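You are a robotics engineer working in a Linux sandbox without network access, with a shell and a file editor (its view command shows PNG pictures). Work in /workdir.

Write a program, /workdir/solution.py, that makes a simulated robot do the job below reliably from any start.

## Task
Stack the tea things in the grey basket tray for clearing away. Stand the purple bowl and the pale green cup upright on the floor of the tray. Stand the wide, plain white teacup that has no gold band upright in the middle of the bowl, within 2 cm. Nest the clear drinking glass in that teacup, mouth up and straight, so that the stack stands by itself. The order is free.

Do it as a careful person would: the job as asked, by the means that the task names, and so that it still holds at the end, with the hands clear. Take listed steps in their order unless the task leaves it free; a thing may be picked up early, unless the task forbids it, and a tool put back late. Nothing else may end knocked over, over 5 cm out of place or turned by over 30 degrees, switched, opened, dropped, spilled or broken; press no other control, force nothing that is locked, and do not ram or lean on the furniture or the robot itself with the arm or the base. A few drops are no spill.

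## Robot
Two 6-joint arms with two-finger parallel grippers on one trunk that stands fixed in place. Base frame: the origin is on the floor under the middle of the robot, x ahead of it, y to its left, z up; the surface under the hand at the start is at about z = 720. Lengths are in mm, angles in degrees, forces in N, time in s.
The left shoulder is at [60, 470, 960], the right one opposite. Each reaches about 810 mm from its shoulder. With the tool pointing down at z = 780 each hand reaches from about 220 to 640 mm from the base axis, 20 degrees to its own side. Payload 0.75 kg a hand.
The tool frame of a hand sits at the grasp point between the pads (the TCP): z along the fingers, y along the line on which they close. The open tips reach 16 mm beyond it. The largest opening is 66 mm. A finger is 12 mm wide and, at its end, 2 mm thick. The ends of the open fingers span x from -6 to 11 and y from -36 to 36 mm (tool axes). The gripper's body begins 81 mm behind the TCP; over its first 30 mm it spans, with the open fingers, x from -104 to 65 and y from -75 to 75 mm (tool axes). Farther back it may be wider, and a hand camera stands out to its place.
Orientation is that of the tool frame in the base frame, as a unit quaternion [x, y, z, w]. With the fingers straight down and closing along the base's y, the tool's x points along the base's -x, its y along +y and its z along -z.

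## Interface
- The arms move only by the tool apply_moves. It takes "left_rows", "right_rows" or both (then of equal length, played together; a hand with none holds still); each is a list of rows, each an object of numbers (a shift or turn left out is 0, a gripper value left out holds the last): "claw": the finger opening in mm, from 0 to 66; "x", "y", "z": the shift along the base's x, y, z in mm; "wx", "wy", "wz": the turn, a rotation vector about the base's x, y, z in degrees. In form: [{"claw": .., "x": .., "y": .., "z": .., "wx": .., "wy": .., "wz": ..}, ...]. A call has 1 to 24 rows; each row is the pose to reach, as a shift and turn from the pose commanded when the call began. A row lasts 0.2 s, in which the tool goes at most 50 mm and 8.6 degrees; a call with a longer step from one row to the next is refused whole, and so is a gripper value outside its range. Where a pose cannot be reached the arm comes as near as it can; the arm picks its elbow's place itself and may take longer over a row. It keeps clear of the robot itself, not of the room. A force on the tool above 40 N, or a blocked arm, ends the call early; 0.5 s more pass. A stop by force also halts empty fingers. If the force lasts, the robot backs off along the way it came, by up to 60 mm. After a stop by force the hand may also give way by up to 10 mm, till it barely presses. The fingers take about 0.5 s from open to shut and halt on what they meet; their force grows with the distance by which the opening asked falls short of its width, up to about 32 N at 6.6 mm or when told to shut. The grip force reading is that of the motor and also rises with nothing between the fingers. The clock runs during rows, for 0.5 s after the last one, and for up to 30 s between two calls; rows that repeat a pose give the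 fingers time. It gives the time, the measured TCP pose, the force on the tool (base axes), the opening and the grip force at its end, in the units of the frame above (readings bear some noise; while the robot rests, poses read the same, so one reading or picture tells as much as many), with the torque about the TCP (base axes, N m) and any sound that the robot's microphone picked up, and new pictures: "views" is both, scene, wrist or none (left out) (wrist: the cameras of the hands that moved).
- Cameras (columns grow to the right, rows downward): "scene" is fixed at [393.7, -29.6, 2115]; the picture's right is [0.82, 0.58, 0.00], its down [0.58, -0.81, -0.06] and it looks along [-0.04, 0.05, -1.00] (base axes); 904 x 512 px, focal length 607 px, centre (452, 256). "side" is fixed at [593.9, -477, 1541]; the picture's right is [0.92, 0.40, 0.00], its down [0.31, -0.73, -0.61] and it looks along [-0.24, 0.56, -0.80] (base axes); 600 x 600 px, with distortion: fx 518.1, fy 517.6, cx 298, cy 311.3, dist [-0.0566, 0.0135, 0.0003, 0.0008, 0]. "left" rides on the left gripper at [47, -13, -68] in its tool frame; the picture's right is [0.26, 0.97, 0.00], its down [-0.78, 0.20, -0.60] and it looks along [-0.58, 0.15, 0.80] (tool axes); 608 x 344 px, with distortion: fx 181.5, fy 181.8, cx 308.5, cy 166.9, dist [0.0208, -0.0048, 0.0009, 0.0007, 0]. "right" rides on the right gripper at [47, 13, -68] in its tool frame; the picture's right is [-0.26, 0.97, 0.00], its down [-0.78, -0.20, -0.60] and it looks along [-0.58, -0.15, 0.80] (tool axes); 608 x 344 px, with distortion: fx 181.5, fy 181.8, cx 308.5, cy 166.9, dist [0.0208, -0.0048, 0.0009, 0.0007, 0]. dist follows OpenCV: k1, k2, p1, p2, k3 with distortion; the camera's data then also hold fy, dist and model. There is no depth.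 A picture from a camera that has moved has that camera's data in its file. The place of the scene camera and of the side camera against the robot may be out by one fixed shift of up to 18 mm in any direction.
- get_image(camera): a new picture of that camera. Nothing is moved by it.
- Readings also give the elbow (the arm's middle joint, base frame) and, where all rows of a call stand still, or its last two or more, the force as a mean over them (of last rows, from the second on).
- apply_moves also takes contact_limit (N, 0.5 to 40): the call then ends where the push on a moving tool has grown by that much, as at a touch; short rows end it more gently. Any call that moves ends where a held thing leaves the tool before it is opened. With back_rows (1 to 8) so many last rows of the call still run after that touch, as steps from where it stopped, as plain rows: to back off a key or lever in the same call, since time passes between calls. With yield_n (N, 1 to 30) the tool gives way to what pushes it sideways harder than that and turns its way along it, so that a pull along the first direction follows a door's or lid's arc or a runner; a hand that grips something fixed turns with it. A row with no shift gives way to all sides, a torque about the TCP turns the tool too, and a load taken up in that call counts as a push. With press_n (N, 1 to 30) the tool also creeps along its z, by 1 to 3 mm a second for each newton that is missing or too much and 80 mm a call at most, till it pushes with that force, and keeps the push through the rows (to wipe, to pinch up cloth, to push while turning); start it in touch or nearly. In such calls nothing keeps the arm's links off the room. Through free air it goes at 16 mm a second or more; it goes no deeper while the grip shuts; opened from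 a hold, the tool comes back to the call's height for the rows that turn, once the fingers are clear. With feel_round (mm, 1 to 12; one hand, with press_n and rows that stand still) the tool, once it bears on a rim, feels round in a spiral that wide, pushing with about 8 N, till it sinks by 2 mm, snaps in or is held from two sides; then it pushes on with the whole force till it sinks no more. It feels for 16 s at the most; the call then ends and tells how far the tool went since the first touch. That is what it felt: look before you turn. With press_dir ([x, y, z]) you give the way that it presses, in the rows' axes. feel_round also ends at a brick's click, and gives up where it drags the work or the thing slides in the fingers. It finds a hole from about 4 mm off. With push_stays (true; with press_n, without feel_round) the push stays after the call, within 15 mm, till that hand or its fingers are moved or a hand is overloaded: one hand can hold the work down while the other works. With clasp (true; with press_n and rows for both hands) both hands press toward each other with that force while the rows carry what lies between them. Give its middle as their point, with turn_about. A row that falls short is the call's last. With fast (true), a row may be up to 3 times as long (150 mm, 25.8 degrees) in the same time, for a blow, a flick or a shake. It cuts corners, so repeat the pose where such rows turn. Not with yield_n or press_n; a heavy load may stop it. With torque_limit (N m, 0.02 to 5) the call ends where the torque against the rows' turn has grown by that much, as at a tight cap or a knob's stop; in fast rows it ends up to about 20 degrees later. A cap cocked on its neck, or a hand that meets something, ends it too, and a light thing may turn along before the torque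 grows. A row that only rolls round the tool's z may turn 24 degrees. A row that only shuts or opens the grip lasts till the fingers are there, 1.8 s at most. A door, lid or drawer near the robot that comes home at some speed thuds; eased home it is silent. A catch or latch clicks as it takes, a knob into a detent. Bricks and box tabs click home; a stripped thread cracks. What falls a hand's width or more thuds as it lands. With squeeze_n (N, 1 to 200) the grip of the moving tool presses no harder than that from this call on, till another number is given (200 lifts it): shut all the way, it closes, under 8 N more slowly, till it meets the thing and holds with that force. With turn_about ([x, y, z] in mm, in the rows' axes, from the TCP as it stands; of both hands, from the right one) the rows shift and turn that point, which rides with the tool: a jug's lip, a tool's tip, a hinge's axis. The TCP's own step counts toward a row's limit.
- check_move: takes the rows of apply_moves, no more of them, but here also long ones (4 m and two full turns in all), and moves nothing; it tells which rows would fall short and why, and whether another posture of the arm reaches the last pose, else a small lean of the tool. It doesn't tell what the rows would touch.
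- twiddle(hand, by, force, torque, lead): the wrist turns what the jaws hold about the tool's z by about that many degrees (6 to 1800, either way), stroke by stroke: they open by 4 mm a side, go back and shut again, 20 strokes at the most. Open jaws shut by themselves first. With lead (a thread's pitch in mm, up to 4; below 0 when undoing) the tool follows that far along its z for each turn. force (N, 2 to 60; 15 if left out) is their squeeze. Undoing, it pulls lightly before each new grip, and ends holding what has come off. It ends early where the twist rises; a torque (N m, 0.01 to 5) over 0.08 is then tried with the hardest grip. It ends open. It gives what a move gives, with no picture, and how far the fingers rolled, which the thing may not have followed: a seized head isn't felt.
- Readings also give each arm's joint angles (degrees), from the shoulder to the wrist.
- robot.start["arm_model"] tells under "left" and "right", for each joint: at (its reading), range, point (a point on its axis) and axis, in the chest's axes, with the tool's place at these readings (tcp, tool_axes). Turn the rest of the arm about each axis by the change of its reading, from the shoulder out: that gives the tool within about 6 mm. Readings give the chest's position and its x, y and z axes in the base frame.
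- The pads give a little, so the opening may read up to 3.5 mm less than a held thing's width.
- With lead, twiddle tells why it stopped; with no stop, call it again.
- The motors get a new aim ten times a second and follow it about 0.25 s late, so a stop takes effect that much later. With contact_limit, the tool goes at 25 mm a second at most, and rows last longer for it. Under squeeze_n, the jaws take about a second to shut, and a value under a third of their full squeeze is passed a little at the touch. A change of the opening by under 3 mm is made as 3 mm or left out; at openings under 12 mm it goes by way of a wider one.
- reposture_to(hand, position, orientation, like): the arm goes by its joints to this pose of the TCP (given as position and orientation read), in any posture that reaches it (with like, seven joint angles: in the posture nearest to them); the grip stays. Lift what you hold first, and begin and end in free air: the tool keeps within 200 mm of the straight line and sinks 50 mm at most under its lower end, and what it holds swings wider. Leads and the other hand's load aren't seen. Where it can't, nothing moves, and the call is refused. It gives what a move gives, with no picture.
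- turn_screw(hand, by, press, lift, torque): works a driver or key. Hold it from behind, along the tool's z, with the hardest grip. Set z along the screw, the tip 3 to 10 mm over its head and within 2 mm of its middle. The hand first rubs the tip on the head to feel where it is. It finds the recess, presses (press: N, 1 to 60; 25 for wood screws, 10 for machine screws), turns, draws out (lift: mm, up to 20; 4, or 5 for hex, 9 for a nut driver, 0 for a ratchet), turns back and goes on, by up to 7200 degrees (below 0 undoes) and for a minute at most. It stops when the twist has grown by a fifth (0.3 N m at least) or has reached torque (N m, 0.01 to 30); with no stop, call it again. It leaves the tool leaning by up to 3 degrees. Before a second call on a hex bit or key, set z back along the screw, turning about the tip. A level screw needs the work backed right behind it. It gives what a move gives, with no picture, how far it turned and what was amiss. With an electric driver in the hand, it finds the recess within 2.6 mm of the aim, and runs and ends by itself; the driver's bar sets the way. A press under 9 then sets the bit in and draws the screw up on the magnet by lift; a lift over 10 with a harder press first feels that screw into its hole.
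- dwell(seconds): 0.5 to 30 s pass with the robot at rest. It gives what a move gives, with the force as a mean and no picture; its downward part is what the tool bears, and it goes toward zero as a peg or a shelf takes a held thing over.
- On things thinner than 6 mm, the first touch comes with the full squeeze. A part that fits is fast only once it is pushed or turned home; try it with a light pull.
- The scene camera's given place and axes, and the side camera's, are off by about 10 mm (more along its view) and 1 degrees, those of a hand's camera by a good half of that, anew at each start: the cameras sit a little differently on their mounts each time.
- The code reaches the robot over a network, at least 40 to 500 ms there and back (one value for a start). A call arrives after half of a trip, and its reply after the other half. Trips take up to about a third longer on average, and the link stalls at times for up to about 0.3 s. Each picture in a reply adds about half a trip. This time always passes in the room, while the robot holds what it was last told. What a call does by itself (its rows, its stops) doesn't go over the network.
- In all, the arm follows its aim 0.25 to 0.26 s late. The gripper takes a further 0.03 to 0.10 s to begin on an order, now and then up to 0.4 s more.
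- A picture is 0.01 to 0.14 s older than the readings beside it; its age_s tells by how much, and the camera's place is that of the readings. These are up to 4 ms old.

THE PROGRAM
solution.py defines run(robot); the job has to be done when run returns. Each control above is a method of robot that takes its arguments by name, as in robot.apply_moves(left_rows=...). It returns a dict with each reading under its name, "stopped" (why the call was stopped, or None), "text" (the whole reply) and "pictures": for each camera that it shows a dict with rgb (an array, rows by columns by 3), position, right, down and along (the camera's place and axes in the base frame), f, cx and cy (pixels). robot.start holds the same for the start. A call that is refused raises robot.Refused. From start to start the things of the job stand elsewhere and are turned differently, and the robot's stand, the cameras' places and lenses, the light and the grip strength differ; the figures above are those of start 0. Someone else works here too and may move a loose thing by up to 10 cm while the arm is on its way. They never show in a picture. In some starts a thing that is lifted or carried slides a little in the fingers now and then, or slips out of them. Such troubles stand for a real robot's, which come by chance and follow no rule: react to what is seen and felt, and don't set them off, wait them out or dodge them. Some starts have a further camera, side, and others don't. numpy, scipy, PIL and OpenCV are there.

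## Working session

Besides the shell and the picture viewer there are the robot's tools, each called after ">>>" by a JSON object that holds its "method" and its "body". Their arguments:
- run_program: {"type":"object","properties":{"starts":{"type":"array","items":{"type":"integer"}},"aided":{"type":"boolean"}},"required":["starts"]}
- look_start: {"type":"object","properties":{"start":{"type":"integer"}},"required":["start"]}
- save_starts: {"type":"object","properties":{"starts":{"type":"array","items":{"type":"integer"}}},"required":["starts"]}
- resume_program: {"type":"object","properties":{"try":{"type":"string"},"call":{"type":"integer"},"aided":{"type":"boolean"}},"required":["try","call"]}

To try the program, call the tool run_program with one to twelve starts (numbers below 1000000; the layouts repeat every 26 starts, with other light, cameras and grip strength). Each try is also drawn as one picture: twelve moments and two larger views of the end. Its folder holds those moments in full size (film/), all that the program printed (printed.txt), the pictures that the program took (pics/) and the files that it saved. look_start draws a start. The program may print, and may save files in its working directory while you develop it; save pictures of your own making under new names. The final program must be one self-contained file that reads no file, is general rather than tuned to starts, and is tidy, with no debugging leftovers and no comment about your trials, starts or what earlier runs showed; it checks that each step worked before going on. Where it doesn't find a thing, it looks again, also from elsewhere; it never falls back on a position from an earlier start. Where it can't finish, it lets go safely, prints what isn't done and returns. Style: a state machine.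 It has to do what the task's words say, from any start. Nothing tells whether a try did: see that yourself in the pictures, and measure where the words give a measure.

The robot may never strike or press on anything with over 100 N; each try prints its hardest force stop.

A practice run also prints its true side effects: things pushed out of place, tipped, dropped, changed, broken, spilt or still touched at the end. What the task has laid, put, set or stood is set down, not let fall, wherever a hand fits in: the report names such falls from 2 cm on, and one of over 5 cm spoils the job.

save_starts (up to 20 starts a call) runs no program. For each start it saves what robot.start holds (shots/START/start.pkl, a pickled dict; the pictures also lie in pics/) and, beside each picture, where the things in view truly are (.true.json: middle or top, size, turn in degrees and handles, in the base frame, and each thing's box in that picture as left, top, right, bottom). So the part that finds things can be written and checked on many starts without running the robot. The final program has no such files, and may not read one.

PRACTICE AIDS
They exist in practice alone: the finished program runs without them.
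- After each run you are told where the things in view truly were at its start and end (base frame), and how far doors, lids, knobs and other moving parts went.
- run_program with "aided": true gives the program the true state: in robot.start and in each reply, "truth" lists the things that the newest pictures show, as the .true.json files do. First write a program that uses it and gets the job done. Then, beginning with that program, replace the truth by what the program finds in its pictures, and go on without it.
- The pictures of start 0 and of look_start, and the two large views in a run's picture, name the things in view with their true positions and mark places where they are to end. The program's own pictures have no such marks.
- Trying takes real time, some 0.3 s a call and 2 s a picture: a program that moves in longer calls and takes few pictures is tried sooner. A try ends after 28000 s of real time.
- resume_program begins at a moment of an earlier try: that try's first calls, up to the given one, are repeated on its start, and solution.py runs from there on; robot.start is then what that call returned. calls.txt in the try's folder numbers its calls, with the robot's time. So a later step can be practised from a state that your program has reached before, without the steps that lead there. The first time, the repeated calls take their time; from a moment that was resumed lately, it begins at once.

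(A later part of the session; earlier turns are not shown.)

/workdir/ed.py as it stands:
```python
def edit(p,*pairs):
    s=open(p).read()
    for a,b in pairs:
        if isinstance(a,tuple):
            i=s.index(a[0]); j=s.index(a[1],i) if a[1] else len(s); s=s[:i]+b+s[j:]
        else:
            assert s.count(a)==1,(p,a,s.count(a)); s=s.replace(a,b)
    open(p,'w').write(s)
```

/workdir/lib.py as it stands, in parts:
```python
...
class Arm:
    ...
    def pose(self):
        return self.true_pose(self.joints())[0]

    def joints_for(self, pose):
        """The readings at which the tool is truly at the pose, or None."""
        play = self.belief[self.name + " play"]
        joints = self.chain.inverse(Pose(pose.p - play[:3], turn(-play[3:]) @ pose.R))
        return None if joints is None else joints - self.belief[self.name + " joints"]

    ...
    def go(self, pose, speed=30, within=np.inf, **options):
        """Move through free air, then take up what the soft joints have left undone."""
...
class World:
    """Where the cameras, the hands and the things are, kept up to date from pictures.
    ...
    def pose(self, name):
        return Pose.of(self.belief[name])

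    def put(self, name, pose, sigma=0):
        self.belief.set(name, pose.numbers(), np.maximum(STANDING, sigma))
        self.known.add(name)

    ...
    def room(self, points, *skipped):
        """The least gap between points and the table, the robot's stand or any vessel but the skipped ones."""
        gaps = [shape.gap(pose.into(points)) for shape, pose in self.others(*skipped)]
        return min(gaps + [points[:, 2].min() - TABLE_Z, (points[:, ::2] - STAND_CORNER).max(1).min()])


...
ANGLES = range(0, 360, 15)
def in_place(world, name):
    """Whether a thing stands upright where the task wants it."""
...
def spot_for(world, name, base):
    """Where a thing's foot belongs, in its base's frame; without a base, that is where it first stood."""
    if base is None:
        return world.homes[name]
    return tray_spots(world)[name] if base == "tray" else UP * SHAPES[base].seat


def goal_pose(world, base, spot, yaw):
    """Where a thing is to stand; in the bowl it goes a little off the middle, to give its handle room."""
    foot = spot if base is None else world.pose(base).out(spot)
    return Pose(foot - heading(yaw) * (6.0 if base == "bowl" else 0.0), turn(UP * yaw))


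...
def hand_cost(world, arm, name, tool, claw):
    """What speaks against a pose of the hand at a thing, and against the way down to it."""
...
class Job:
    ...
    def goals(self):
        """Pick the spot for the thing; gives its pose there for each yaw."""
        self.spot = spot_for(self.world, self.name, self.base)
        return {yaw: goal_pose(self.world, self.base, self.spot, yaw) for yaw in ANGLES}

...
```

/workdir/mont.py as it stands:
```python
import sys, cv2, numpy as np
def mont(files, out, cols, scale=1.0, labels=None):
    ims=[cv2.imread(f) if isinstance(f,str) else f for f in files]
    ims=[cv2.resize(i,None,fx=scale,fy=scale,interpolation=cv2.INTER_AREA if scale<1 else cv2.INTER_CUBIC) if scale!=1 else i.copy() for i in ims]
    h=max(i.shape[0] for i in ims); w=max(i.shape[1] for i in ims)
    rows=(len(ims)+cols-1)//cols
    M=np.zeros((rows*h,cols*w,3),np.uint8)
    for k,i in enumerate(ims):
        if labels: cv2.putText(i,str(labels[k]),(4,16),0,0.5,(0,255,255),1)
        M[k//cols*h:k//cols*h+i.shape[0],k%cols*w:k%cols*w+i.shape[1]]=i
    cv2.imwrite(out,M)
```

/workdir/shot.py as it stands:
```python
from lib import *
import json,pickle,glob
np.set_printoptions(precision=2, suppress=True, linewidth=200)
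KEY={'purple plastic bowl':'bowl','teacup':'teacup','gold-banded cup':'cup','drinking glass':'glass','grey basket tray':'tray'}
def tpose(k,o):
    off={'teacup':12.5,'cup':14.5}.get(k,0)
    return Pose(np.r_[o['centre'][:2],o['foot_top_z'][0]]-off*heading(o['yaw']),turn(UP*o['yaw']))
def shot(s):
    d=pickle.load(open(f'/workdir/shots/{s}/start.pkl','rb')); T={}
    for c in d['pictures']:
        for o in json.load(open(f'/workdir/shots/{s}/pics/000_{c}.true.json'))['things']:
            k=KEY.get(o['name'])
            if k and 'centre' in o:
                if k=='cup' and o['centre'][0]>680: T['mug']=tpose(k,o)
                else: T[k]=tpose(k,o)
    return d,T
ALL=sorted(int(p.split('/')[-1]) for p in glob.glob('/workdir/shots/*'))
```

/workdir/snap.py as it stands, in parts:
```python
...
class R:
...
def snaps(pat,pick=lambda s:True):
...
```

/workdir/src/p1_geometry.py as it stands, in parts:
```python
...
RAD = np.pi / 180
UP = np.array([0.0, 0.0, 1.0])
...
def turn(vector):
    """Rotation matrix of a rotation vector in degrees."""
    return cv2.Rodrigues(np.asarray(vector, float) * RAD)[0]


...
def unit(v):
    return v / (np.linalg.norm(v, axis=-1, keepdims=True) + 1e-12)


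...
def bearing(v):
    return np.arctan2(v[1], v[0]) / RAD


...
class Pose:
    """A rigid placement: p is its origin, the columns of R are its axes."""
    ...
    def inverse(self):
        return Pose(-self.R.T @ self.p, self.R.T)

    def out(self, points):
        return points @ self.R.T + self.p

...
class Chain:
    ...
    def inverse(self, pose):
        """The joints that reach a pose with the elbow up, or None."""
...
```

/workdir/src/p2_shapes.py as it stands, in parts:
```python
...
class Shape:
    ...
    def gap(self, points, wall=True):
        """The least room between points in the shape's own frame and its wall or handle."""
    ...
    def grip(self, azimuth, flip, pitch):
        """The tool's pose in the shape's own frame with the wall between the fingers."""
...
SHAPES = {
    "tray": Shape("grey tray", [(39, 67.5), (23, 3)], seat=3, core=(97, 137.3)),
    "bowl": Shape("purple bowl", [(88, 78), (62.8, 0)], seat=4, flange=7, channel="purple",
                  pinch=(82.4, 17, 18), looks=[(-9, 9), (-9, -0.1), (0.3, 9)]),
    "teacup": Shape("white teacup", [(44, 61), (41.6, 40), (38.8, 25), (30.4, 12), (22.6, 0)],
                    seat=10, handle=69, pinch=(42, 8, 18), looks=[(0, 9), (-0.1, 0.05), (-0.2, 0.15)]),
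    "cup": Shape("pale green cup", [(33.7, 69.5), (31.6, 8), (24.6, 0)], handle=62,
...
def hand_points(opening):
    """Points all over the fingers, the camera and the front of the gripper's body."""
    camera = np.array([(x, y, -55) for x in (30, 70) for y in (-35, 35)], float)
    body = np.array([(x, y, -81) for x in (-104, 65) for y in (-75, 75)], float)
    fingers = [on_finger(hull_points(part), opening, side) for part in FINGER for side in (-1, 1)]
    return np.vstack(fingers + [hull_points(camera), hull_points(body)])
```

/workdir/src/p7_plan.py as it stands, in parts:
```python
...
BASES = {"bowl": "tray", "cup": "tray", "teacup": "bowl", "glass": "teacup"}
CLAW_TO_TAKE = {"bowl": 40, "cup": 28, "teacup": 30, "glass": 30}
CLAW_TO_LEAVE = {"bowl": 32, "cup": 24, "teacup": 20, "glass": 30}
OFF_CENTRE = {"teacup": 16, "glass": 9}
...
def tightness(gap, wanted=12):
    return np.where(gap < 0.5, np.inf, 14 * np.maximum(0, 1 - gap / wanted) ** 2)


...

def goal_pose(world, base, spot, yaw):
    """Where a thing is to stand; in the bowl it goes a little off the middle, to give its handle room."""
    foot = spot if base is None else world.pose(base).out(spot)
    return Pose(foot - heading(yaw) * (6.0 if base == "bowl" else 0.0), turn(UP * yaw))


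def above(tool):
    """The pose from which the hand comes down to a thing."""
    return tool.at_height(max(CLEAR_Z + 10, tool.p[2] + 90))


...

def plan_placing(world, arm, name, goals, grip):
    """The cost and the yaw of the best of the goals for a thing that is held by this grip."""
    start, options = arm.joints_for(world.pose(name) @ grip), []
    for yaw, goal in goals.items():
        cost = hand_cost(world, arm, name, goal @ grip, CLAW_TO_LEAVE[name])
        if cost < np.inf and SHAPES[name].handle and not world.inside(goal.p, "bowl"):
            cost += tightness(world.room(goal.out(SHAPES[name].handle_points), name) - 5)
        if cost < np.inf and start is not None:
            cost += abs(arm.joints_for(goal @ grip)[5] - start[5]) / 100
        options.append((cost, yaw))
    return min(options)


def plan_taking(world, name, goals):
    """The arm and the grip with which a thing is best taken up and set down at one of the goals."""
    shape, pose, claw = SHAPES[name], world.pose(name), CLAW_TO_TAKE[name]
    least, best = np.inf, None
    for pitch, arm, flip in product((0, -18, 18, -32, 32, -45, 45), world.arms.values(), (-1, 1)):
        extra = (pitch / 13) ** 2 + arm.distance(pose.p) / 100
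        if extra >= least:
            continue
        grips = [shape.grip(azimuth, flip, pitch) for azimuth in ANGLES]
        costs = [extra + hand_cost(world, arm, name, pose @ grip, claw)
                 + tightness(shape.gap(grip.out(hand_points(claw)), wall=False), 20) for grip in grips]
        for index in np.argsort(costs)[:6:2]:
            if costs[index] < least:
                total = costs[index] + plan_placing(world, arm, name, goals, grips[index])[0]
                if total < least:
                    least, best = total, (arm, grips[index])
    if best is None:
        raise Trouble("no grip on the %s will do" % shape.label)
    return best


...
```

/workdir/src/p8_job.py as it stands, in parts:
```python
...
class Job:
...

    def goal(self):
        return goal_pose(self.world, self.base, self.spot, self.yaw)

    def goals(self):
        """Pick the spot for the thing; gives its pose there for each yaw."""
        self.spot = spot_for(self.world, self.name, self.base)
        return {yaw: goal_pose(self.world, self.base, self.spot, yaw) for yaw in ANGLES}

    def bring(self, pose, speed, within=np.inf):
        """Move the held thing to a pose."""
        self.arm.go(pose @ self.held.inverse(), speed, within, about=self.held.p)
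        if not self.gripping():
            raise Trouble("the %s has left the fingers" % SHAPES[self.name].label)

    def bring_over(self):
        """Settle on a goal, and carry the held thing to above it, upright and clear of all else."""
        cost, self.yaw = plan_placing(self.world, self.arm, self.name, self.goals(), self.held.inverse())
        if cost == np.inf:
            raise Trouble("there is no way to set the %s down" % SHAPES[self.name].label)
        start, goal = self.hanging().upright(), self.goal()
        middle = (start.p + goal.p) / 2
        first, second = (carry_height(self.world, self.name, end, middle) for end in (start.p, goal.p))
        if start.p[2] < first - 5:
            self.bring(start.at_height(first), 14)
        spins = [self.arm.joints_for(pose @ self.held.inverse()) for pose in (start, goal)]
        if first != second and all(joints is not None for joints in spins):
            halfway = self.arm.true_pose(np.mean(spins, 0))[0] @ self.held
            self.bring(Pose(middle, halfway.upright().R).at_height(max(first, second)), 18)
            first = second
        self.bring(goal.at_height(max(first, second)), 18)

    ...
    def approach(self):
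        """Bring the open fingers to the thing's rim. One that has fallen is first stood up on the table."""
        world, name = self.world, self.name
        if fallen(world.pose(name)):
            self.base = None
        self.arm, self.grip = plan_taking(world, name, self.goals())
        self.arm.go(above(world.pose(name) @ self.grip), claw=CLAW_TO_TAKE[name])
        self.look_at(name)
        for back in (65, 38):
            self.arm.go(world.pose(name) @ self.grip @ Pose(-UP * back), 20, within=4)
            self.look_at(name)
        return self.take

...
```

```bash
cd /workdir && cat > g1.py <<'EOF'
from snap import *
import sys
last=None
for s,w,v in snaps('016_start3',lambda s:s['state']=='choose'):
    if s['run']!='016_start3': continue
    last=s
    if 'cup' in w.known and in_place(w,'cup') and in_place(w,'bowl'): break
print(s['i'],{k:w.belief[k] for k in w.known})
name='teacup'; shape=SHAPES[name]; pose=w.pose(name); arm=w.arms['left']
spot=spot_for(w,name,'bowl'); goals={y:goal_pose(w,'bowl',spot,y) for y in ANGLES}
for depth in (10,12,14,16,18):
  shape.pinch=(42,8,depth)
  print('depth',depth)
  for pitch in (0,-18,18):
    for flip in (-1,1):
      row=[]
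      for az in range(0,360,30):
        g=shape.grip(az,flip,pitch)
        hc=hand_cost(w,arm,name,pose@g,30); gap=shape.gap(g.out(hand_points(30)),wall=False)
        rooms=[min(w.room((go@g).out(hand_points(20))-(go@g).R[:,2]*b,name) for b in (0,25)) for go in goals.values()]
        row.append('%4.1f/%2.0f/%4.1f'%(min(hc,99),gap,max(rooms)))
      print(pitch,flip,' '.join(row))
EOF
python3 g1.py; python3 st.py 016 v | cut -c1-200 | grep -v "no grip"; python3 sl.py 016 2
```

```text
89 {'tray': array([373.8, -12.0, 720.0,   0.3,  -0.1,  87.0]), 'glass': array([326.5, -239.8, 720.0,  -0.0,  -0.0,   0.0]), 'cup': array([446.5, -74.5, 723.7,  -0.1,  -0.1,  29.7]), 'bowl': array([308.6,   1.8, 722.4,  -0.1,   0.0,  15.1]), 'teacup': array([516.8, 243.5, 720.2,  -0.0,  -0.0, -92.0])}
depth 10
0 -1  0.1/-3/ 6.5  2.7/10/ 6.2 99.0/20/ 4.3  4.3/20/ 2.2  1.7/20/-0.1  2.5/20/-0.4 99.0/20/-1.2  1.2/20/-1.0  0.3/20/-0.0  0.0/20/ 1.6  0.0/18/ 3.6  0.0/ 9/ 5.3
0 1  1.7/-3/ 6.5  2.9/ 9/ 5.3  6.0/18/ 3.6  4.4/20/ 1.6  0.7/20/-0.0  0.0/20/-1.0  0.0/20/-1.2  0.0/20/-0.4  0.2/20/-0.1  0.7/20/ 2.2  2.1/20/ 4.3 99.0/10/ 6.2
-18 -1  0.0/-3/ 3.5  0.1/11/ 3.6  4.6/20/ 2.6 99.0/20/ 0.3 99.0/20/-0.7 99.0/20/-0.4 99.0/20/-0.6  1.5/20/-0.6  0.7/20/-0.6  0.2/20/-0.6  0.0/18/ 0.2  0.0/ 8/ 2.4
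-18 1 99.0/-3/ 3.5 99.0/ 8/ 2.4 99.0/18/ 0.2  0.6/20/-0.6  0.0/20/-0.6  0.0/20/-0.6  0.0/20/-0.6  0.1/20/-0.4  0.5/20/-0.7  1.2/20/ 0.3  2.3/20/ 2.6 99.0/11/ 3.6
18 -1 99.0/-3/ 3.6 99.0/ 9/ 2.7 99.0/19/-0.2  0.7/20/-1.3  0.8/20/-1.3  2.0/20/-1.3  2.4/20/-1.3  0.5/20/-1.3  0.1/20/-1.3  0.0/20/ 0.9  0.0/17/ 3.4 99.0/ 9/ 3.8
18 1  1.1/-3/ 3.6  0.5/ 9/ 3.8  4.5/17/ 3.4 99.0/20/ 0.9 99.0/20/-1.3 99.0/20/-1.3  0.4/20/-1.3  0.0/20/-1.3  0.0/20/-1.3  0.3/20/-1.3  1.4/19/-0.2 99.0/ 9/ 2.7
depth 12
0 -1  0.1/-2/ 5.9  2.7/10/ 5.4  6.0/20/ 3.0  4.2/20/ 1.3  1.7/20/-0.8  2.5/20/-1.2 99.0/20/-0.9  1.2/20/-0.8  0.3/20/-1.2  0.0/20/ 0.9  0.0/18/ 2.2  0.0/ 8/ 4.5
0 1  1.7/-2/ 5.9  2.9/ 8/ 4.5  5.9/18/ 2.2  4.2/20/ 0.9  0.7/20/-1.2  0.0/20/-0.8  0.0/20/-0.9  0.0/20/-1.2  0.2/20/-0.8  0.7/20/ 1.3  2.1/20/ 3.0 99.0/10/ 5.4
-18 -1  0.0/-4/ 2.6  0.1/11/ 2.7  4.5/20/ 1.8 99.0/20/-0.2 99.0/20/-1.3 99.0/20/-1.3 99.0/20/-1.3  1.5/20/-1.3  0.7/20/-1.3  0.2/20/-1.3  0.0/18/-0.4  0.0/ 8/ 1.7
-18 1 99.0/-4/ 2.6 99.0/ 8/ 1.7 99.0/18/-0.4  0.6/20/-1.3  0.0/20/-1.3  0.0/20/-1.3  0.0/20/-1.3  0.1/20/-1.3  0.5/20/-1.3  1.2/20/-0.2  2.3/20/ 1.8 99.0/11/ 2.7
18 -1 99.0/-2/ 2.6 99.0/ 9/ 1.9 99.0/19/ 0.6  0.7/20/-0.4  0.8/20/-0.3  2.0/20/-0.7  2.4/20/-0.7  0.5/20/-0.6  0.1/20/-0.3  0.0/20/ 1.3  0.0/16/ 2.2 99.0/ 9/ 2.9
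18 1  1.1/-2/ 2.6  0.5/ 9/ 2.9  4.4/16/ 2.2 99.0/20/ 1.3 99.0/20/-0.3 99.0/20/-0.6  0.4/20/-0.7  0.0/20/-0.7  0.0/20/-0.3  0.3/20/-0.4  1.4/19/ 0.6 99.0/ 9/ 1.9
depth 14
0 -1  0.1/-2/ 4.9  2.6/10/ 4.8 99.0/20/ 2.3  4.1/20/-0.5  1.6/20/-1.1  2.5/20/-1.1 99.0/20/-1.1  1.2/20/-1.1  0.3/20/-1.1  0.0/20/-1.1  0.0/17/ 1.6  0.0/ 8/ 3.8
0 1  1.7/-2/ 4.9  2.8/ 8/ 3.8  5.7/17/ 1.6  4.1/20/-1.1  0.7/20/-1.1  0.0/20/-1.1  0.0/20/-1.1  0.0/20/-1.1  0.2/20/-1.1  0.7/20/-0.5  2.1/20/ 2.3 99.0/10/ 4.8
-18 -1  0.0/-4/ 2.0  0.1/11/ 2.1  4.4/20/ 0.9 99.0/20/ 0.2 99.0/20/-0.6 99.0/20/-0.5 99.0/20/-1.2  1.5/20/-1.3  0.7/20/-0.4  0.2/20/-0.6  0.0/17/ 0.2  0.0/ 8/ 0.6
-18 1 99.0/-4/ 2.0 99.0/ 8/ 0.6 99.0/17/ 0.2  0.6/20/-0.6  0.0/20/-0.4  0.0/20/-1.3  0.0/20/-1.2  0.1/20/-0.5  0.5/20/-0.7  1.2/20/ 0.2  2.3/20/ 0.9 99.0/11/ 2.1
18 -1 99.0/-2/ 1.9 99.0/ 9/ 0.7 99.0/19/-0.1  0.7/20/ 0.0  0.8/20/-1.3  2.0/20/-0.1  2.4/20/-0.5  0.5/20/-1.2  0.1/20/-0.5  0.0/20/ 0.6  0.0/16/ 1.3 99.0/ 9/ 2.2
18 1  1.1/-2/ 1.9  0.5/ 9/ 2.2  4.3/16/ 1.3 99.0/20/ 0.6 99.0/20/-0.5 99.0/20/-1.2  0.3/20/-0.5  0.0/20/-0.1  0.0/20/-1.3  0.3/20/ 0.0  1.4/19/-0.1 99.0/ 9/ 0.7
depth 16
0 -1  0.1/-2/ 4.0  2.5/10/ 3.9 99.0/20/ 2.4  4.0/20/ 0.1  1.6/20/-1.2  2.5/20/-1.1 99.0/20/-1.1  1.2/20/-1.2  0.3/20/-0.9  0.0/20/ 0.2  0.0/16/ 0.8  0.0/ 8/ 2.7
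0 1  1.7/-2/ 4.0  2.8/ 8/ 2.7 99.0/16/ 0.8  4.0/20/ 0.2  0.7/20/-0.9  0.0/20/-1.2  0.0/20/-1.1  0.0/20/-1.1  0.2/20/-1.2  0.7/20/ 0.1  2.1/20/ 2.4 99.0/10/ 3.9
-18 -1  0.0/-3/ 1.4  0.1/10/ 1.5  4.3/19/ 0.3 99.0/20/-1.1 99.0/20/-1.1 99.0/20/-1.1 99.0/20/-0.8  1.5/20/-0.8  0.7/20/-1.1  0.2/20/-1.1  0.0/17/-1.1  0.0/ 7/ 0.1
-18 1 99.0/-3/ 1.4 99.0/ 7/ 0.1 99.0/17/-1.1  0.6/20/-1.1  0.0/20/-1.1  0.0/20/-0.8  0.0/20/-0.8  0.1/20/-1.1  0.5/20/-1.1  1.2/20/-1.1  2.3/19/ 0.3 99.0/10/ 1.5
18 -1 99.0/-3/ 1.6 99.0/ 9/-0.2 99.0/18/-0.7  0.7/20/-0.7  0.8/20/-0.7  2.0/20/-1.3  2.4/20/-1.2  0.5/20/-0.9  0.1/20/-1.0  0.0/20/-0.7  0.0/15/ 0.8  3.8/ 8/ 2.0
18 1  1.1/-3/ 1.6  0.5/ 8/ 2.0  4.2/15/ 0.8 99.0/20/-0.7 99.0/20/-1.0 99.0/20/-0.9  0.3/20/-1.2  0.0/20/-1.3  0.0/20/-0.7  0.3/20/-0.7  1.4/18/-0.7 99.0/ 9/-0.2
depth 18
0 -1  0.1/-2/ 3.3  2.5/ 9/ 2.9 99.0/19/ 1.1  3.9/20/-1.1  1.6/20/-1.3  2.5/20/-1.2 99.0/20/-1.3  1.2/20/-1.2  0.3/20/-1.2  0.0/20/-1.3  0.0/16/-0.4  0.0/ 8/ 1.9
0 1  1.7/-2/ 3.3  2.7/ 8/ 1.9 99.0/16/-0.4  3.9/20/-1.3  0.6/20/-1.2  0.0/20/-1.2  0.0/20/-1.3  0.0/20/-1.2  0.2/20/-1.3  0.7/20/-1.1  2.1/19/ 1.1 99.0/ 9/ 2.9
-18 -1  0.0/-2/ 0.8  0.1/10/ 1.0  4.3/19/-0.2 99.0/20/-1.2 99.0/20/-1.3 99.0/20/-1.3 99.0/20/-1.3  1.5/20/-1.3  0.7/20/-1.3  0.2/20/-1.3  0.0/17/-1.3  0.0/ 7/-0.5
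-18 1 99.0/-2/ 0.8 99.0/ 7/-0.5 99.0/17/-1.3  0.6/20/-1.3  0.0/20/-1.3  0.0/20/-1.3  0.0/20/-1.3  0.1/20/-1.3  0.5/20/-1.3  1.2/20/-1.2  2.3/19/-0.2 99.0/10/ 1.0
18 -1 99.0/-3/ 1.9 99.0/ 8/ 0.0 99.0/18/-1.0  0.7/20/-1.2  0.8/20/-1.3  2.0/20/-1.4  2.4/20/-1.3  0.5/20/-1.4  0.1/20/-1.1  0.0/20/-0.8  0.0/15/ 1.0  3.6/ 8/ 2.3
18 1  1.1/-3/ 1.9  0.5/ 8/ 2.3  4.2/15/ 1.0 99.0/20/-0.8 99.0/20/-1.1 99.0/20/-1.4  0.3/20/-1.3  0.0/20/-1.4  0.0/20/-1.3  0.3/20/-1.2  1.4/18/-1.0 99.0/ 8/ 0.0
##### 016_start3 calls 104  rms [1.  1.  1.4] z -4..4 elb 50.0 F 28 pitch ['0', '0']
    53  at bowl [310.5   2.  722.5  -0.2   0.   15.1] TRUE [310.   0. 723.] tilt 0 yaw -102.0
    85  at cup [446.5 -74.5 723.7  -0.1  -0.1  29.7] TRUE [447.  -79.1 723. ] tilt 0 yaw 34.0
##### 016_start38 calls 101  rms [1.2 1.  1.3] z -3..3 elb 42.0 F 33 pitch ['0', '0']
    52  at bowl [380.5 -28.3 722.6  -0.1  -0.   89.9] TRUE [376. -29. 723.] tilt 0 yaw -3.0
    82  at cup [ 512.4 -106.8  723.3   -0.1   -0.    30.3] TRUE [ 507.4 -105.2  723. ] tilt 0 yaw 30.0
##### 016_start52 calls 101  rms [1.2 1.  2. ] z -6..7 elb 47.0 F 30 pitch ['-0', '0']
    52  at bowl [381.8 -15.8 723.   -0.1  -0.  119.7] TRUE [383. -15. 723.] tilt 0 yaw 97.0
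    82  at cup [506.7 -97.2 723.2  -0.1  -0.1  30.3] TRUE [506.3 -98.5 723. ] tilt 0 yaw 36.0
##### 016_start56 calls 107  rms [1.1 1.1 1.5] z -3..3 elb 36.0 F 32 pitch ['0', '-0']
   carry  43  held bowl [-1.2 -0.7  3.5 -0.4  1.2  0.2] [356.5 -53.4 812.8  -0.5  -1.  120.1] TRUE [352. -52. 814.] tilt 0 yaw -22.0
    57  at bowl [354.9 -54.  722.6  -0.1  -0.1 119.7] TRUE [351. -52. 723.] tilt 0 yaw -23.0
    89  at cup [ 480.5 -146.1  723.3   -0.1   -0.  -149.8] TRUE [ 478.2 -143.1  723. ] tilt 0 yaw -147.0
##### 016_start59 calls 103  rms [1.2 1.3 1.3] z -3..3 elb 36.0 F 33 pitch ['0', '0']
    53  at bowl [ 392.9  -24.1  722.9   -0.1   -0.1 -134.9] TRUE [388. -27. 723.] tilt 0 yaw 58.0
    84  at cup [ 519.3 -104.7  723.1   -0.1   -0.    30.2] TRUE [ 514.6 -107.5  723. ] tilt 0 yaw 31.0
##### 016_start60 calls 102  rms [1.3 0.9 1.2] z -3..2 elb 45.0 F 34 pitch ['0', '0']
    53  at bowl [343.7  -1.8 722.7  -0.1   0.    0.1] TRUE [341.   0. 723.] tilt 0 yaw 5.0
    83  at cup [479.1 -63.1 723.2  -0.1  -0.   44.3] TRUE [475.6 -62.1 723. ] tilt 0 yaw 44.0
016_start52 bowl 0/1/2.2 1/1/2.2 1/0/2.2 4/1/2.2 6/0/2.2 6/0/2.2 6/0/2.2 6/0/2.2
016_start56 bowl 0/1/2.2 0/1/2.2 -4/1/2.1 -6/2/2.1 -4/0/2.1 -5/1/2.1 -3/1/2.1 -2/2/2.1 -4/0/2.1 -3/1/2.1 -4/1/2.1 -4/1/2.1
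016_start59 bowl 0/1/3.8 1/1/3.8 -0/1/3.8 1/1/3.8 1/1/3.8 2/0/3.8 3/1/3.8 2/0/3.8
016_start60 bowl 0/1/2.2 0/1/2.2 0/0/2.2 -0/0/2.2 -2/0/2.2 -2/0/2.2 -1/0/2.2 -2/0/2.2
```

```bash
cd /workdir && cat > x1.py <<'EOF'
from ed import edit
edit('src/p7_plan.py',
(('def goal_pose(','def above('),'''def goal_pose(world, base, spot, yaw, grip):
    """Where a thing is to stand; in the bowl it goes a little off the middle, for its handle and the finger."""
    goal = Pose(spot if base is None else world.pose(base).out(spot), turn(UP * yaw))
    return goal @ Pose([-5, -5 * unit(grip.p[:2])[1], 0]) if base == "bowl" else goal


'''),
(('def plan_placing(','def plan_taking('),'''def plan_placing(world, arm, name, base, spot, grip):
    """The cost and the yaw of the best way to set down a thing that is held by this grip."""
    start, options = arm.joints_for(world.pose(name) @ grip), []
    for yaw in ANGLES:
        goal = goal_pose(world, base, spot, yaw, grip)
        cost = hand_cost(world, arm, name, goal @ grip, CLAW_TO_LEAVE[name])
        if cost < np.inf and SHAPES[name].handle and base != "bowl":
            cost += tightness(world.room(goal.out(SHAPES[name].handle_points), name) - 5)
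        if cost < np.inf and start is not None:
            cost += abs(arm.joints_for(goal @ grip)[5] - start[5]) / 100
        options.append((cost, yaw))
    return min(options)


'''),
('''def plan_taking(world, name, goals):
    """The arm and the grip with which a thing is best taken up and set down at one of the goals."""''',
'''def plan_taking(world, name, base, spot):
    """The arm and the grip with which a thing is best taken up and set down at its spot."""'''),
('''        for index in np.argsort(costs)[:6:2]:
            if costs[index] < least:
                total = costs[index] + plan_placing(world, arm, name, goals, grips[index])[0]
''','''        for index in np.argsort(costs)[::2]:
            if costs[index] + 1 < least:
                total = costs[index] + plan_placing(world, arm, name, base, spot, grips[index])[0]
'''),
('"teacup": 20, "glass": 30}','"teacup": 16, "glass": 30}'),
)
edit('src/p2_shapes.py',('pinch=(42, 8, 18)','pinch=(42, 8, 16)'))
edit('src/p8_job.py',
(('    def goal(self):','    def bring(self'),'''    def goal(self):
        return goal_pose(self.world, self.base, self.spot, self.yaw, self.grip)

'''),
('''        cost, self.yaw = plan_placing(self.world, self.arm, self.name, self.goals(), self.held.inverse())
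''','''        self.spot = spot_for(self.world, self.name, self.base)
        cost, self.yaw = plan_placing(self.world, self.arm, self.name, self.base, self.spot, self.held.inverse())
'''),
('plan_taking(world, name, self.goals())','plan_taking(world, name, self.base, spot_for(world, name, self.base))'),
)
EOF
python3 x1.py && python3 mk.py devtools.py && cat > e7.py <<'EOF'
# planner check over a range of tray places
from shot import *
import time,sys
d,T=shot(int(sys.argv[1]) if len(sys.argv)>1 else 1)
class R: start=d
for tray in [(376,-15,-94),(413,-83,82),(440,0,-90),(448,-22,-79),(467,-19,-91),(490,20,-80),(505,0,-100),(500,-80,-90),(460,50,-90)]:
    w=World(R)
    for k in SHAPES: w.put(k,T[k])
    w.put('tray',Pose([*tray[:2],720],turn(UP*tray[2]))); out=[]
    for name,base in BASES.items():
        t=time.process_time(); spot=spot_for(w,name,base)
        try: arm,grip=plan_taking(w,name,base,spot)
        except Trouble as e: out.append('%s FAIL'%name); break
        c,yaw=plan_placing(w,arm,name,base,spot,grip); g=goal_pose(w,base,spot,yaw,grip)
        room=w.room((g@grip).out(hand_points(CLAW_TO_LEAVE[name])),name)
        out.append('%s %s%s p%d az%.0f c%.1f r%.0f e%.0f/%.0f %.0fs'%(name,arm.name[0],spot[:2].astype(int) if base=='tray' else '',round(np.arcsin(grip.R[2,0])/RAD),bearing(grip.p),c,room,arm.joints_for(g@grip)[2],arm.joints_for(above(g@grip))[2],time.process_time()-t))
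        w.put(name,g)
    print(tray,' | '.join(out))
EOF
python3 e7.py
```

```text
(376, -15, -94) bowl l[-12 -60] p0 az-47 c0.5 r20 e74/69 1s | cup r[60 78] p0 az176 c1.0 r14 e72/65 1s | teacup l p0 az-57 c4.5 r5 e77/71 5s | glass r p0 az124 c0.9 r16 e67/59 0s
(413, -83, 82) bowl l[24 66] p0 az-47 c1.9 r11 e92/87 2s | cup r[-54 -66] p-18 az-71 c0.5 r13 e92/87 2s | teacup l p0 az-57 c4.8 r5 e63/56 4s | glass r p0 az94 c0.3 r16 e66/58 1s
(440, 0, -90) bowl l[  0 -66] p0 az-47 c0.6 r20 e72/66 1s | cup r[60 72] p18 az-147 c1.8 r16 e61/54 2s | teacup l p0 az-57 c4.5 r5 e68/61 4s | glass r p0 az161 c1.1 r16 e65/57 1s
(448, -22, -79) bowl l[-24 -66] p0 az-47 c0.7 r14 e68/62 1s | cup r[60 54] p18 az-117 c1.3 r20 e59/52 2s | teacup l p0 az-57 c4.6 r5 e63/55 4s | glass r p0 az146 c1.1 r16 e64/56 1s
(467, -19, -91) bowl l[-18 -66] p0 az-47 c1.2 r10 e64/58 1s | cup r[60 60] p18 az-147 c1.7 r19 e58/51 2s | teacup l p0 az-57 c4.6 r5 e62/55 4s | glass r p0 az161 c1.4 r16 e62/54 1s
(490, 20, -80) bowl l[  6 -78] p0 az-47 c0.8 r20 e74/68 1s | cup r[72 42] p-32 az147 c3.1 r8 e53/48 3s | teacup l p0 az-57 c4.7 r5 e65/57 4s | glass r p0 az161 c1.7 r16 e59/50 1s
(505, 0, -100) bowl l[ 12 -72] p0 az-47 c0.8 r20 e68/62 1s | cup r[66 60] p18 az-147 c3.4 r10 e52/44 2s | teacup l p0 az-57 c4.9 r5 e60/53 4s | glass r p0 az161 c2.5 r16 e56/46 2s
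(500, -80, -90) bowl l[-42 -72] p17 az-166 c3.9 r7 e76/72 3s | cup r[60 36] p0 az79 c1.3 r14 e61/53 1s | teacup l p0 az-72 c6.8 r5 e53/44 4s | glass r p0 az94 c1.0 r16 e65/57 0s
(460, 50, -90) bowl l[ 24 -72] p0 az-47 c0.6 r20 e74/69 1s | cup r[72 60] p-32 az147 c1.6 r10 e56/51 3s | teacup l p0 az-72 c5.2 r5 e78/72 4s | glass r p0 az161 c2.1 r16 e58/49 1s
```

>>> {"method": "run_program", "body": {"starts": [3,60,59,52,38,56], "aided": true}}

```text
start 3: the program ran to its end; ended at 317 s after 153 calls; force stops 0; side effects: none; picture: runs/017_start3/film.png
truly, at the start (base frame, mm): purple plastic bowl middle [340.0, 277.0, 760.0], turned -121.0 degrees; grey basket tray top [376.0, -15.0, 723.0], turned -94.0 degrees; gold-banded cup middle [435.0, -254.0, 755.0], turned -90.0 degrees; teacup middle [520.0, 228.0, 751.0], turned -90.0 degrees; purple tub top [340.0, 277.0, 724.0], turned -121.0 degrees; drinking glass middle [320.0, -240.0, 774.0], turned -90.0 degrees; teacup top [520.0, 240.0, 727.0], turned -90.0 degrees; grey basket tray middle [376.0, -15.0, 754.0], turned -94.0 degrees; pink tea box lid middle [520.0, -405.0, 765.0], turned 25.0 degrees; small paper scrap middle [654.0, -23.0, 721.0], its own corners [[649.0, -12.0, 721.0], [649.0, -34.0, 721.0], [659.0, -34.0, 721.0], [659.0, -12.0, 720.0]], 100% lying open; pink tea box middle [520.0, -405.0, 743.0], turned 25.0 degrees
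truly, at the end (base frame, mm): purple plastic bowl middle [311.0, -1.0, 763.0], turned -103.0 degrees; grey basket tray top [376.0, -15.0, 723.0], turned -94.0 degrees; gold-banded cup middle [456.0, -69.0, 758.0], turned 33.0 degrees; teacup middle [311.0, -15.0, 758.0], turned -118.0 degrees; purple tub top [311.0, -1.0, 727.0], turned -103.0 degrees; drinking glass middle [316.0, -4.0, 793.0], turned -131.0 degrees; teacup top [316.0, -5.0, 734.0], turned -118.0 degrees; left zip lip middle [231.0, -595.0, 723.0], turned -86.0 degrees; clear zip bag middle [298.0, -650.0, 727.0]; pink tea box lid middle [520.0, -405.0, 765.0], turned 25.0 degrees; middle zip lip middle [235.0, -655.0, 723.0], turned -86.0 degrees; pink tea box middle [520.0, -405.0, 743.0], turned 25.0 degrees; pink sugar box lid middle [565.0, -500.0, 765.0], turned 28.0 degrees; right zip lip middle [239.0, -714.0, 723.0], turned -86.0 degrees; bag clip arm middle [482.0, -614.0, 725.0], turned to 0.0 degrees (shut 0.0, open 70.0); yellow bag clip middle [483.0, -619.0, 725.0], turned 62.0 degrees
truly, parts that move: bag clip catch turns from 0 (shut) to 35 (open) degrees: -0 at the start, -0 to -0 on the way, -0 at the end; bag clip arm turns from 0 (shut) to 70 (open) degrees: 0 at the start, 0 to 0 on the way, 0 at the end

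start 60: the program ran to its end; ended at 315 s after 164 calls; force stops 0; side effects: none; picture: runs/017_start60/film.png
truly, at the start (base frame, mm): purple plastic bowl middle [364.0, 344.0, 760.0], turned 4.0 degrees; grey basket tray top [400.0, 2.0, 723.0], turned 88.0 degrees; gold-banded cup middle [435.0, -254.0, 755.0], turned -90.0 degrees; teacup middle [520.0, 228.0, 751.0], turned -90.0 degrees; purple tub top [364.0, 344.0, 724.0], turned 4.0 degrees; drinking glass middle [320.0, -240.0, 774.0], turned -90.0 degrees; teacup top [520.0, 240.0, 727.0], turned -90.0 degrees; grey basket tray middle [400.0, 2.0, 754.0], turned 88.0 degrees; paper napkin middle [627.0, 404.0, 725.0], its own corners [[582.0, 457.0, 724.0], [599.0, 340.0, 725.0], [672.0, 350.0, 725.0], [656.0, 467.0, 725.0]], 100% lying open; paper napkin middle [630.0, 407.0, 724.0], its own corners [[587.0, 462.0, 724.0], [599.0, 344.0, 724.0], [673.0, 352.0, 724.0], [660.0, 469.0, 724.0]], 100% lying open; paper napkin middle [636.0, 399.0, 724.0], its own corners [[599.0, 458.0, 724.0], [599.0, 340.0, 724.0], [673.0, 340.0, 724.0], [673.0, 458.0, 724.0]], 100% lying open
truly, at the end (base frame, mm): purple plastic bowl middle [339.0, 3.0, 763.0], turned -15.0 degrees; grey basket tray top [400.0, 2.0, 723.0], turned 88.0 degrees; gold-banded cup middle [487.0, -47.0, 758.0], turned 43.0 degrees; teacup middle [338.0, -6.0, 758.0], turned -119.0 degrees; purple tub top [339.0, 3.0, 727.0], turned -15.0 degrees; drinking glass middle [344.0, 6.0, 793.0], turned 16.0 degrees; teacup top [343.0, 5.0, 734.0], turned -119.0 degrees; left zip lip middle [231.0, -595.0, 723.0], turned -86.0 degrees; clear zip bag middle [298.0, -650.0, 727.0]; pink tea box lid middle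 [520.0, -405.0, 765.0], turned 25.0 degrees; middle zip lip middle [235.0, -655.0, 723.0], turned -86.0 degrees; pink tea box middle [520.0, -405.0, 743.0], turned 25.0 degrees; pink sugar box lid middle [565.0, -500.0, 765.0], turned 28.0 degrees; bag clip catch middle [505.0, -572.0, 725.0], turned to -0.0 degrees (shut 0.0, open 35.0); right zip lip middle [239.0, -714.0, 723.0], turned -86.0 degrees; bag clip arm middle [482.0, -613.0, 725.0], turned to 0.0 degrees (shut 0.0, open 70.0)
truly, parts that move: bag clip arm turns from 0 (shut) to 70 (open) degrees: 0 at the start, 0 to 0 on the way, 0 at the end; bag clip catch turns from 0 (shut) to 35 (open) degrees: -0 at the start, -0 to -0 on the way, -0 at the end
approach: the purple bowl is not where it was

start 59: the program ran to its end; ended at 301 s after 147 calls; force stops 0; side effects: none; picture: runs/017_start59/film.png
truly, at the start (base frame, mm): purple plastic bowl middle [319.0, 280.0, 760.0], turned -168.0 degrees; grey basket tray top [453.0, -52.0, 723.0], turned 93.0 degrees; gold-banded cup middle [435.0, -304.0, 755.0], turned -90.0 degrees; teacup middle [520.0, 178.0, 751.0], turned -90.0 degrees; purple tub top [319.0, 280.0, 724.0], turned -168.0 degrees; drinking glass middle [320.0, -290.0, 774.0], turned -90.0 degrees; teacup top [520.0, 190.0, 727.0], turned -90.0 degrees; grey basket tray middle [453.0, -52.0, 754.0], turned 93.0 degrees
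truly, at the end (base frame, mm): purple plastic bowl middle [388.0, -29.0, 763.0], turned 56.0 degrees; grey basket tray top [453.0, -52.0, 723.0], turned 93.0 degrees; gold-banded cup middle [530.0, -104.0, 758.0], turned 18.0 degrees; teacup middle [391.0, -39.0, 758.0], turned -111.0 degrees; purple tub top [388.0, -29.0, 727.0], turned 56.0 degrees; drinking glass middle [395.0, -28.0, 793.0], turned 44.0 degrees; teacup top [396.0, -28.0, 734.0], turned -111.0 degrees; pink tea box lid middle [520.0, -455.0, 765.0], turned 25.0 degrees; left zip lip middle [231.0, -645.0, 723.0], turned -86.0 degrees; pink tea box middle [520.0, -455.0, 743.0], turned 25.0 degrees; clear zip bag middle [298.0, -700.0, 727.0]; middle zip lip middle [235.0, -705.0, 723.0], turned -86.0 degrees; pink sugar box lid middle [565.0, -550.0, 765.0], turned 28.0 degrees; bag clip catch middle [505.0, -622.0, 725.0], turned to -0.0 degrees (shut 0.0, open 35.0); pink sugar box middle [565.0, -550.0, 743.0], turned 28.0 degrees; bag clip arm middle [482.0, -664.0, 725.0], turned to 0.0 degrees (shut 0.0, open 70.0)
truly, parts that move: bag clip catch turns from 0 (shut) to 35 (open) degrees: -0 at the start, -0 to -0 on the way, -0 at the end; bag clip arm turns from 0 (shut) to 70 (open) degrees: 0 at the start, 0 to 0 on the way, 0 at the end

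start 52: the program ran to its end; ended at 558 s after 242 calls; force stops 0; side effects: none; picture: runs/017_start52/film.png
truly, at the start (base frame, mm): purple plastic bowl middle [323.0, 320.0, 760.0], turned -24.0 degrees; grey basket tray top [441.0, -38.0, 723.0], turned -91.0 degrees; gold-banded cup middle [435.0, -304.0, 755.0], turned -90.0 degrees; teacup middle [520.0, 178.0, 751.0], turned -90.0 degrees; purple tub top [323.0, 320.0, 724.0], turned -24.0 degrees; drinking glass middle [320.0, -290.0, 774.0], turned -90.0 degrees; teacup top [520.0, 190.0, 727.0], turned -90.0 degrees; grey basket tray middle [441.0, -38.0, 754.0], turned -91.0 degrees
truly, at the end (base frame, mm): purple plastic bowl middle [383.0, -15.0, 763.0], turned 97.0 degrees; grey basket tray top [441.0, -38.0, 723.0], turned -91.0 degrees; gold-banded cup middle [367.0, -335.0, 755.0], turned -98.0 degrees; teacup middle [384.0, -26.0, 758.0], turned -125.0 degrees; purple tub top [383.0, -15.0, 727.0], turned 97.0 degrees; drinking glass middle [391.0, -16.0, 793.0], turned 21.0 degrees; teacup top [391.0, -16.0, 734.0], turned -125.0 degrees; pink tea box lid middle [520.0, -455.0, 765.0], turned 25.0 degrees; left zip lip middle [231.0, -645.0, 723.0], turned -86.0 degrees; pink tea box middle [520.0, -455.0, 743.0], turned 25.0 degrees; clear zip bag middle [298.0, -700.0, 727.0]; middle zip lip middle [235.0, -705.0, 723.0], turned -86.0 degrees; pink sugar box lid middle [565.0, -550.0, 765.0], turned 28.0 degrees; pink sugar box middle [565.0, -550.0, 743.0], turned 28.0 degrees; right zip lip middle [239.0, -764.0, 723.0], turned -86.0 degrees
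truly, parts that move: bag clip arm turns from 0 (shut) to 70 (open) degrees: 0 at the start, 0 to 0 on the way, 0 at the end; bag clip catch turns from 0 (shut) to 35 (open) degrees: -0 at the start, -0 to -0 on the way, -0 at the end; kettle lid turns from 0 (shut) to 82 (open) degrees: -0 at the start, -0 to -0 on the way, -0 at the end
approach: the pale green cup is not where it was
carry: the right arm was stopped: stopped in row 7 (right hand): the held thing left the tool; the commanded pose is now the measured one
approach: the pale green cup is not where it was
approach: the pale green cup is not where it was
approach: the pale green cup is not where it was
approach: the pale green cup is not where it was
approach: the pale green cup is not where it was
Not done: the pale green cup does not stand in the grey tray.

start 38: the program ran to its end; ended at 338 s after 171 calls; force stops 0; side effects: none; picture: runs/017_start38/film.png
truly, at the start (base frame, mm): purple plastic bowl middle [360.0, 211.0, 760.0], turned -89.0 degrees; grey basket tray top [440.0, -50.0, 723.0], turned -90.0 degrees; gold-banded cup middle [435.0, -304.0, 755.0], turned -90.0 degrees; teacup middle [520.0, 178.0, 751.0], turned -90.0 degrees; purple tub top [360.0, 211.0, 724.0], turned -89.0 degrees; drinking glass middle [320.0, -290.0, 774.0], turned -90.0 degrees; teacup top [520.0, 190.0, 727.0], turned -90.0 degrees; grey basket tray middle [440.0, -50.0, 754.0], turned -90.0 degrees
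truly, at the end (base frame, mm): purple plastic bowl middle [379.0, -27.0, 763.0], turned 1.0 degrees; grey basket tray top [440.0, -50.0, 723.0], turned -90.0 degrees; gold-banded cup middle [516.0, -111.0, 758.0], turned -20.0 degrees; teacup middle [377.0, -38.0, 758.0], turned -113.0 degrees; purple tub top [379.0, -27.0, 727.0], turned 1.0 degrees; drinking glass middle [383.0, -28.0, 792.0], turned -158.0 degrees; teacup top [382.0, -27.0, 734.0], turned -113.0 degrees; pink tea box lid middle [520.0, -455.0, 765.0], turned 25.0 degrees; left zip lip middle [231.0, -645.0, 723.0], turned -86.0 degrees; pink tea box middle [520.0, -455.0, 743.0], turned 25.0 degrees; clear zip bag middle [298.0, -700.0, 727.0]; middle zip lip middle [235.0, -705.0, 723.0], turned -86.0 degrees; pink sugar box lid middle [565.0, -550.0, 765.0], turned 28.0 degrees; pink sugar box middle [565.0, -550.0, 743.0], turned 28.0 degrees; right zip lip middle [239.0, -764.0, 723.0], turned -86.0 degrees
truly, parts that move: bag clip arm turns from 0 (shut) to 70 (open) degrees: 0 at the start, 0 to 0 on the way, 0 at the end; bag clip catch turns from 0 (shut) to 35 (open) degrees: -0 at the start, -0 to -0 on the way, -0 at the end
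approach: the pale green cup is not where it was
carry: the white teacup is not where it was

start 56: the program ran to its end; ended at 348 s after 147 calls; force stops 0; side effects: none; picture: runs/017_start56/film.png
truly, at the start (base frame, mm): purple plastic bowl middle [314.0, 345.0, 760.0], turned -143.0 degrees; grey basket tray top [413.0, -83.0, 723.0], turned 82.0 degrees; gold-banded cup middle [435.0, -304.0, 755.0], turned -90.0 degrees; teacup middle [520.0, 178.0, 751.0], turned -90.0 degrees; purple tub top [314.0, 345.0, 724.0], turned -143.0 degrees; drinking glass middle [320.0, -290.0, 774.0], turned -90.0 degrees; teacup top [520.0, 190.0, 727.0], turned -90.0 degrees; grey basket tray middle [413.0, -83.0, 754.0], turned 82.0 degrees; small paper scrap middle [654.0, -73.0, 721.0], its own corners [[649.0, -62.0, 721.0], [649.0, -84.0, 721.0], [659.0, -84.0, 721.0], [659.0, -62.0, 720.0]], 100% lying open; paper napkin middle [627.0, 354.0, 725.0], its own corners [[582.0, 407.0, 724.0], [599.0, 290.0, 725.0], [672.0, 300.0, 725.0], [656.0, 417.0, 725.0]], 100% lying open; paper napkin middle [630.0, 357.0, 724.0], its own corners [[587.0, 412.0, 724.0], [599.0, 294.0, 724.0], [673.0, 302.0, 724.0], [660.0, 419.0, 724.0]], 100% lying open; paper napkin middle [636.0, 349.0, 724.0], its own corners [[599.0, 408.0, 724.0], [599.0, 290.0, 724.0], [673.0, 290.0, 724.0], [673.0, 408.0, 724.0]], 100% lying open
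truly, at the end (base frame, mm): purple plastic bowl middle [351.0, -55.0, 763.0], turned -22.0 degrees; grey basket tray top [413.0, -83.0, 723.0], turned 82.0 degrees; gold-banded cup middle [492.0, -152.0, 758.0], turned -33.0 degrees; teacup middle [349.0, -65.0, 758.0], turned -126.0 degrees; purple tub top [351.0, -55.0, 727.0], turned -22.0 degrees; drinking glass middle [357.0, -56.0, 793.0], turned -161.0 degrees; teacup top [356.0, -55.0, 734.0], turned -126.0 degrees; pink tea box lid middle [520.0, -455.0, 765.0], turned 25.0 degrees; left zip lip middle [231.0, -645.0, 723.0], turned -86.0 degrees; pink tea box middle [520.0, -455.0, 743.0], turned 25.0 degrees; clear zip bag middle [298.0, -700.0, 727.0]; middle zip lip middle [235.0, -705.0, 723.0], turned -86.0 degrees; pink sugar box lid middle [565.0, -550.0, 765.0], turned 28.0 degrees; bag clip catch middle [505.0, -622.0, 725.0], turned to -0.0 degrees (shut 0.0, open 35.0); pink sugar box middle [565.0, -550.0, 743.0], turned 28.0 degrees; bag clip arm middle [482.0, -663.0, 725.0], turned to 0.0 degrees (shut 0.0, open 70.0)
truly, parts that move: bag clip catch turns from 0 (shut) to 35 (open) degrees: -0 at the start, -0 to -0 on the way, -0 at the end; bag clip arm turns from 0 (shut) to 70 (open) degrees: 0 at the start, 0 to 0 on the way, 0 at the end
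```

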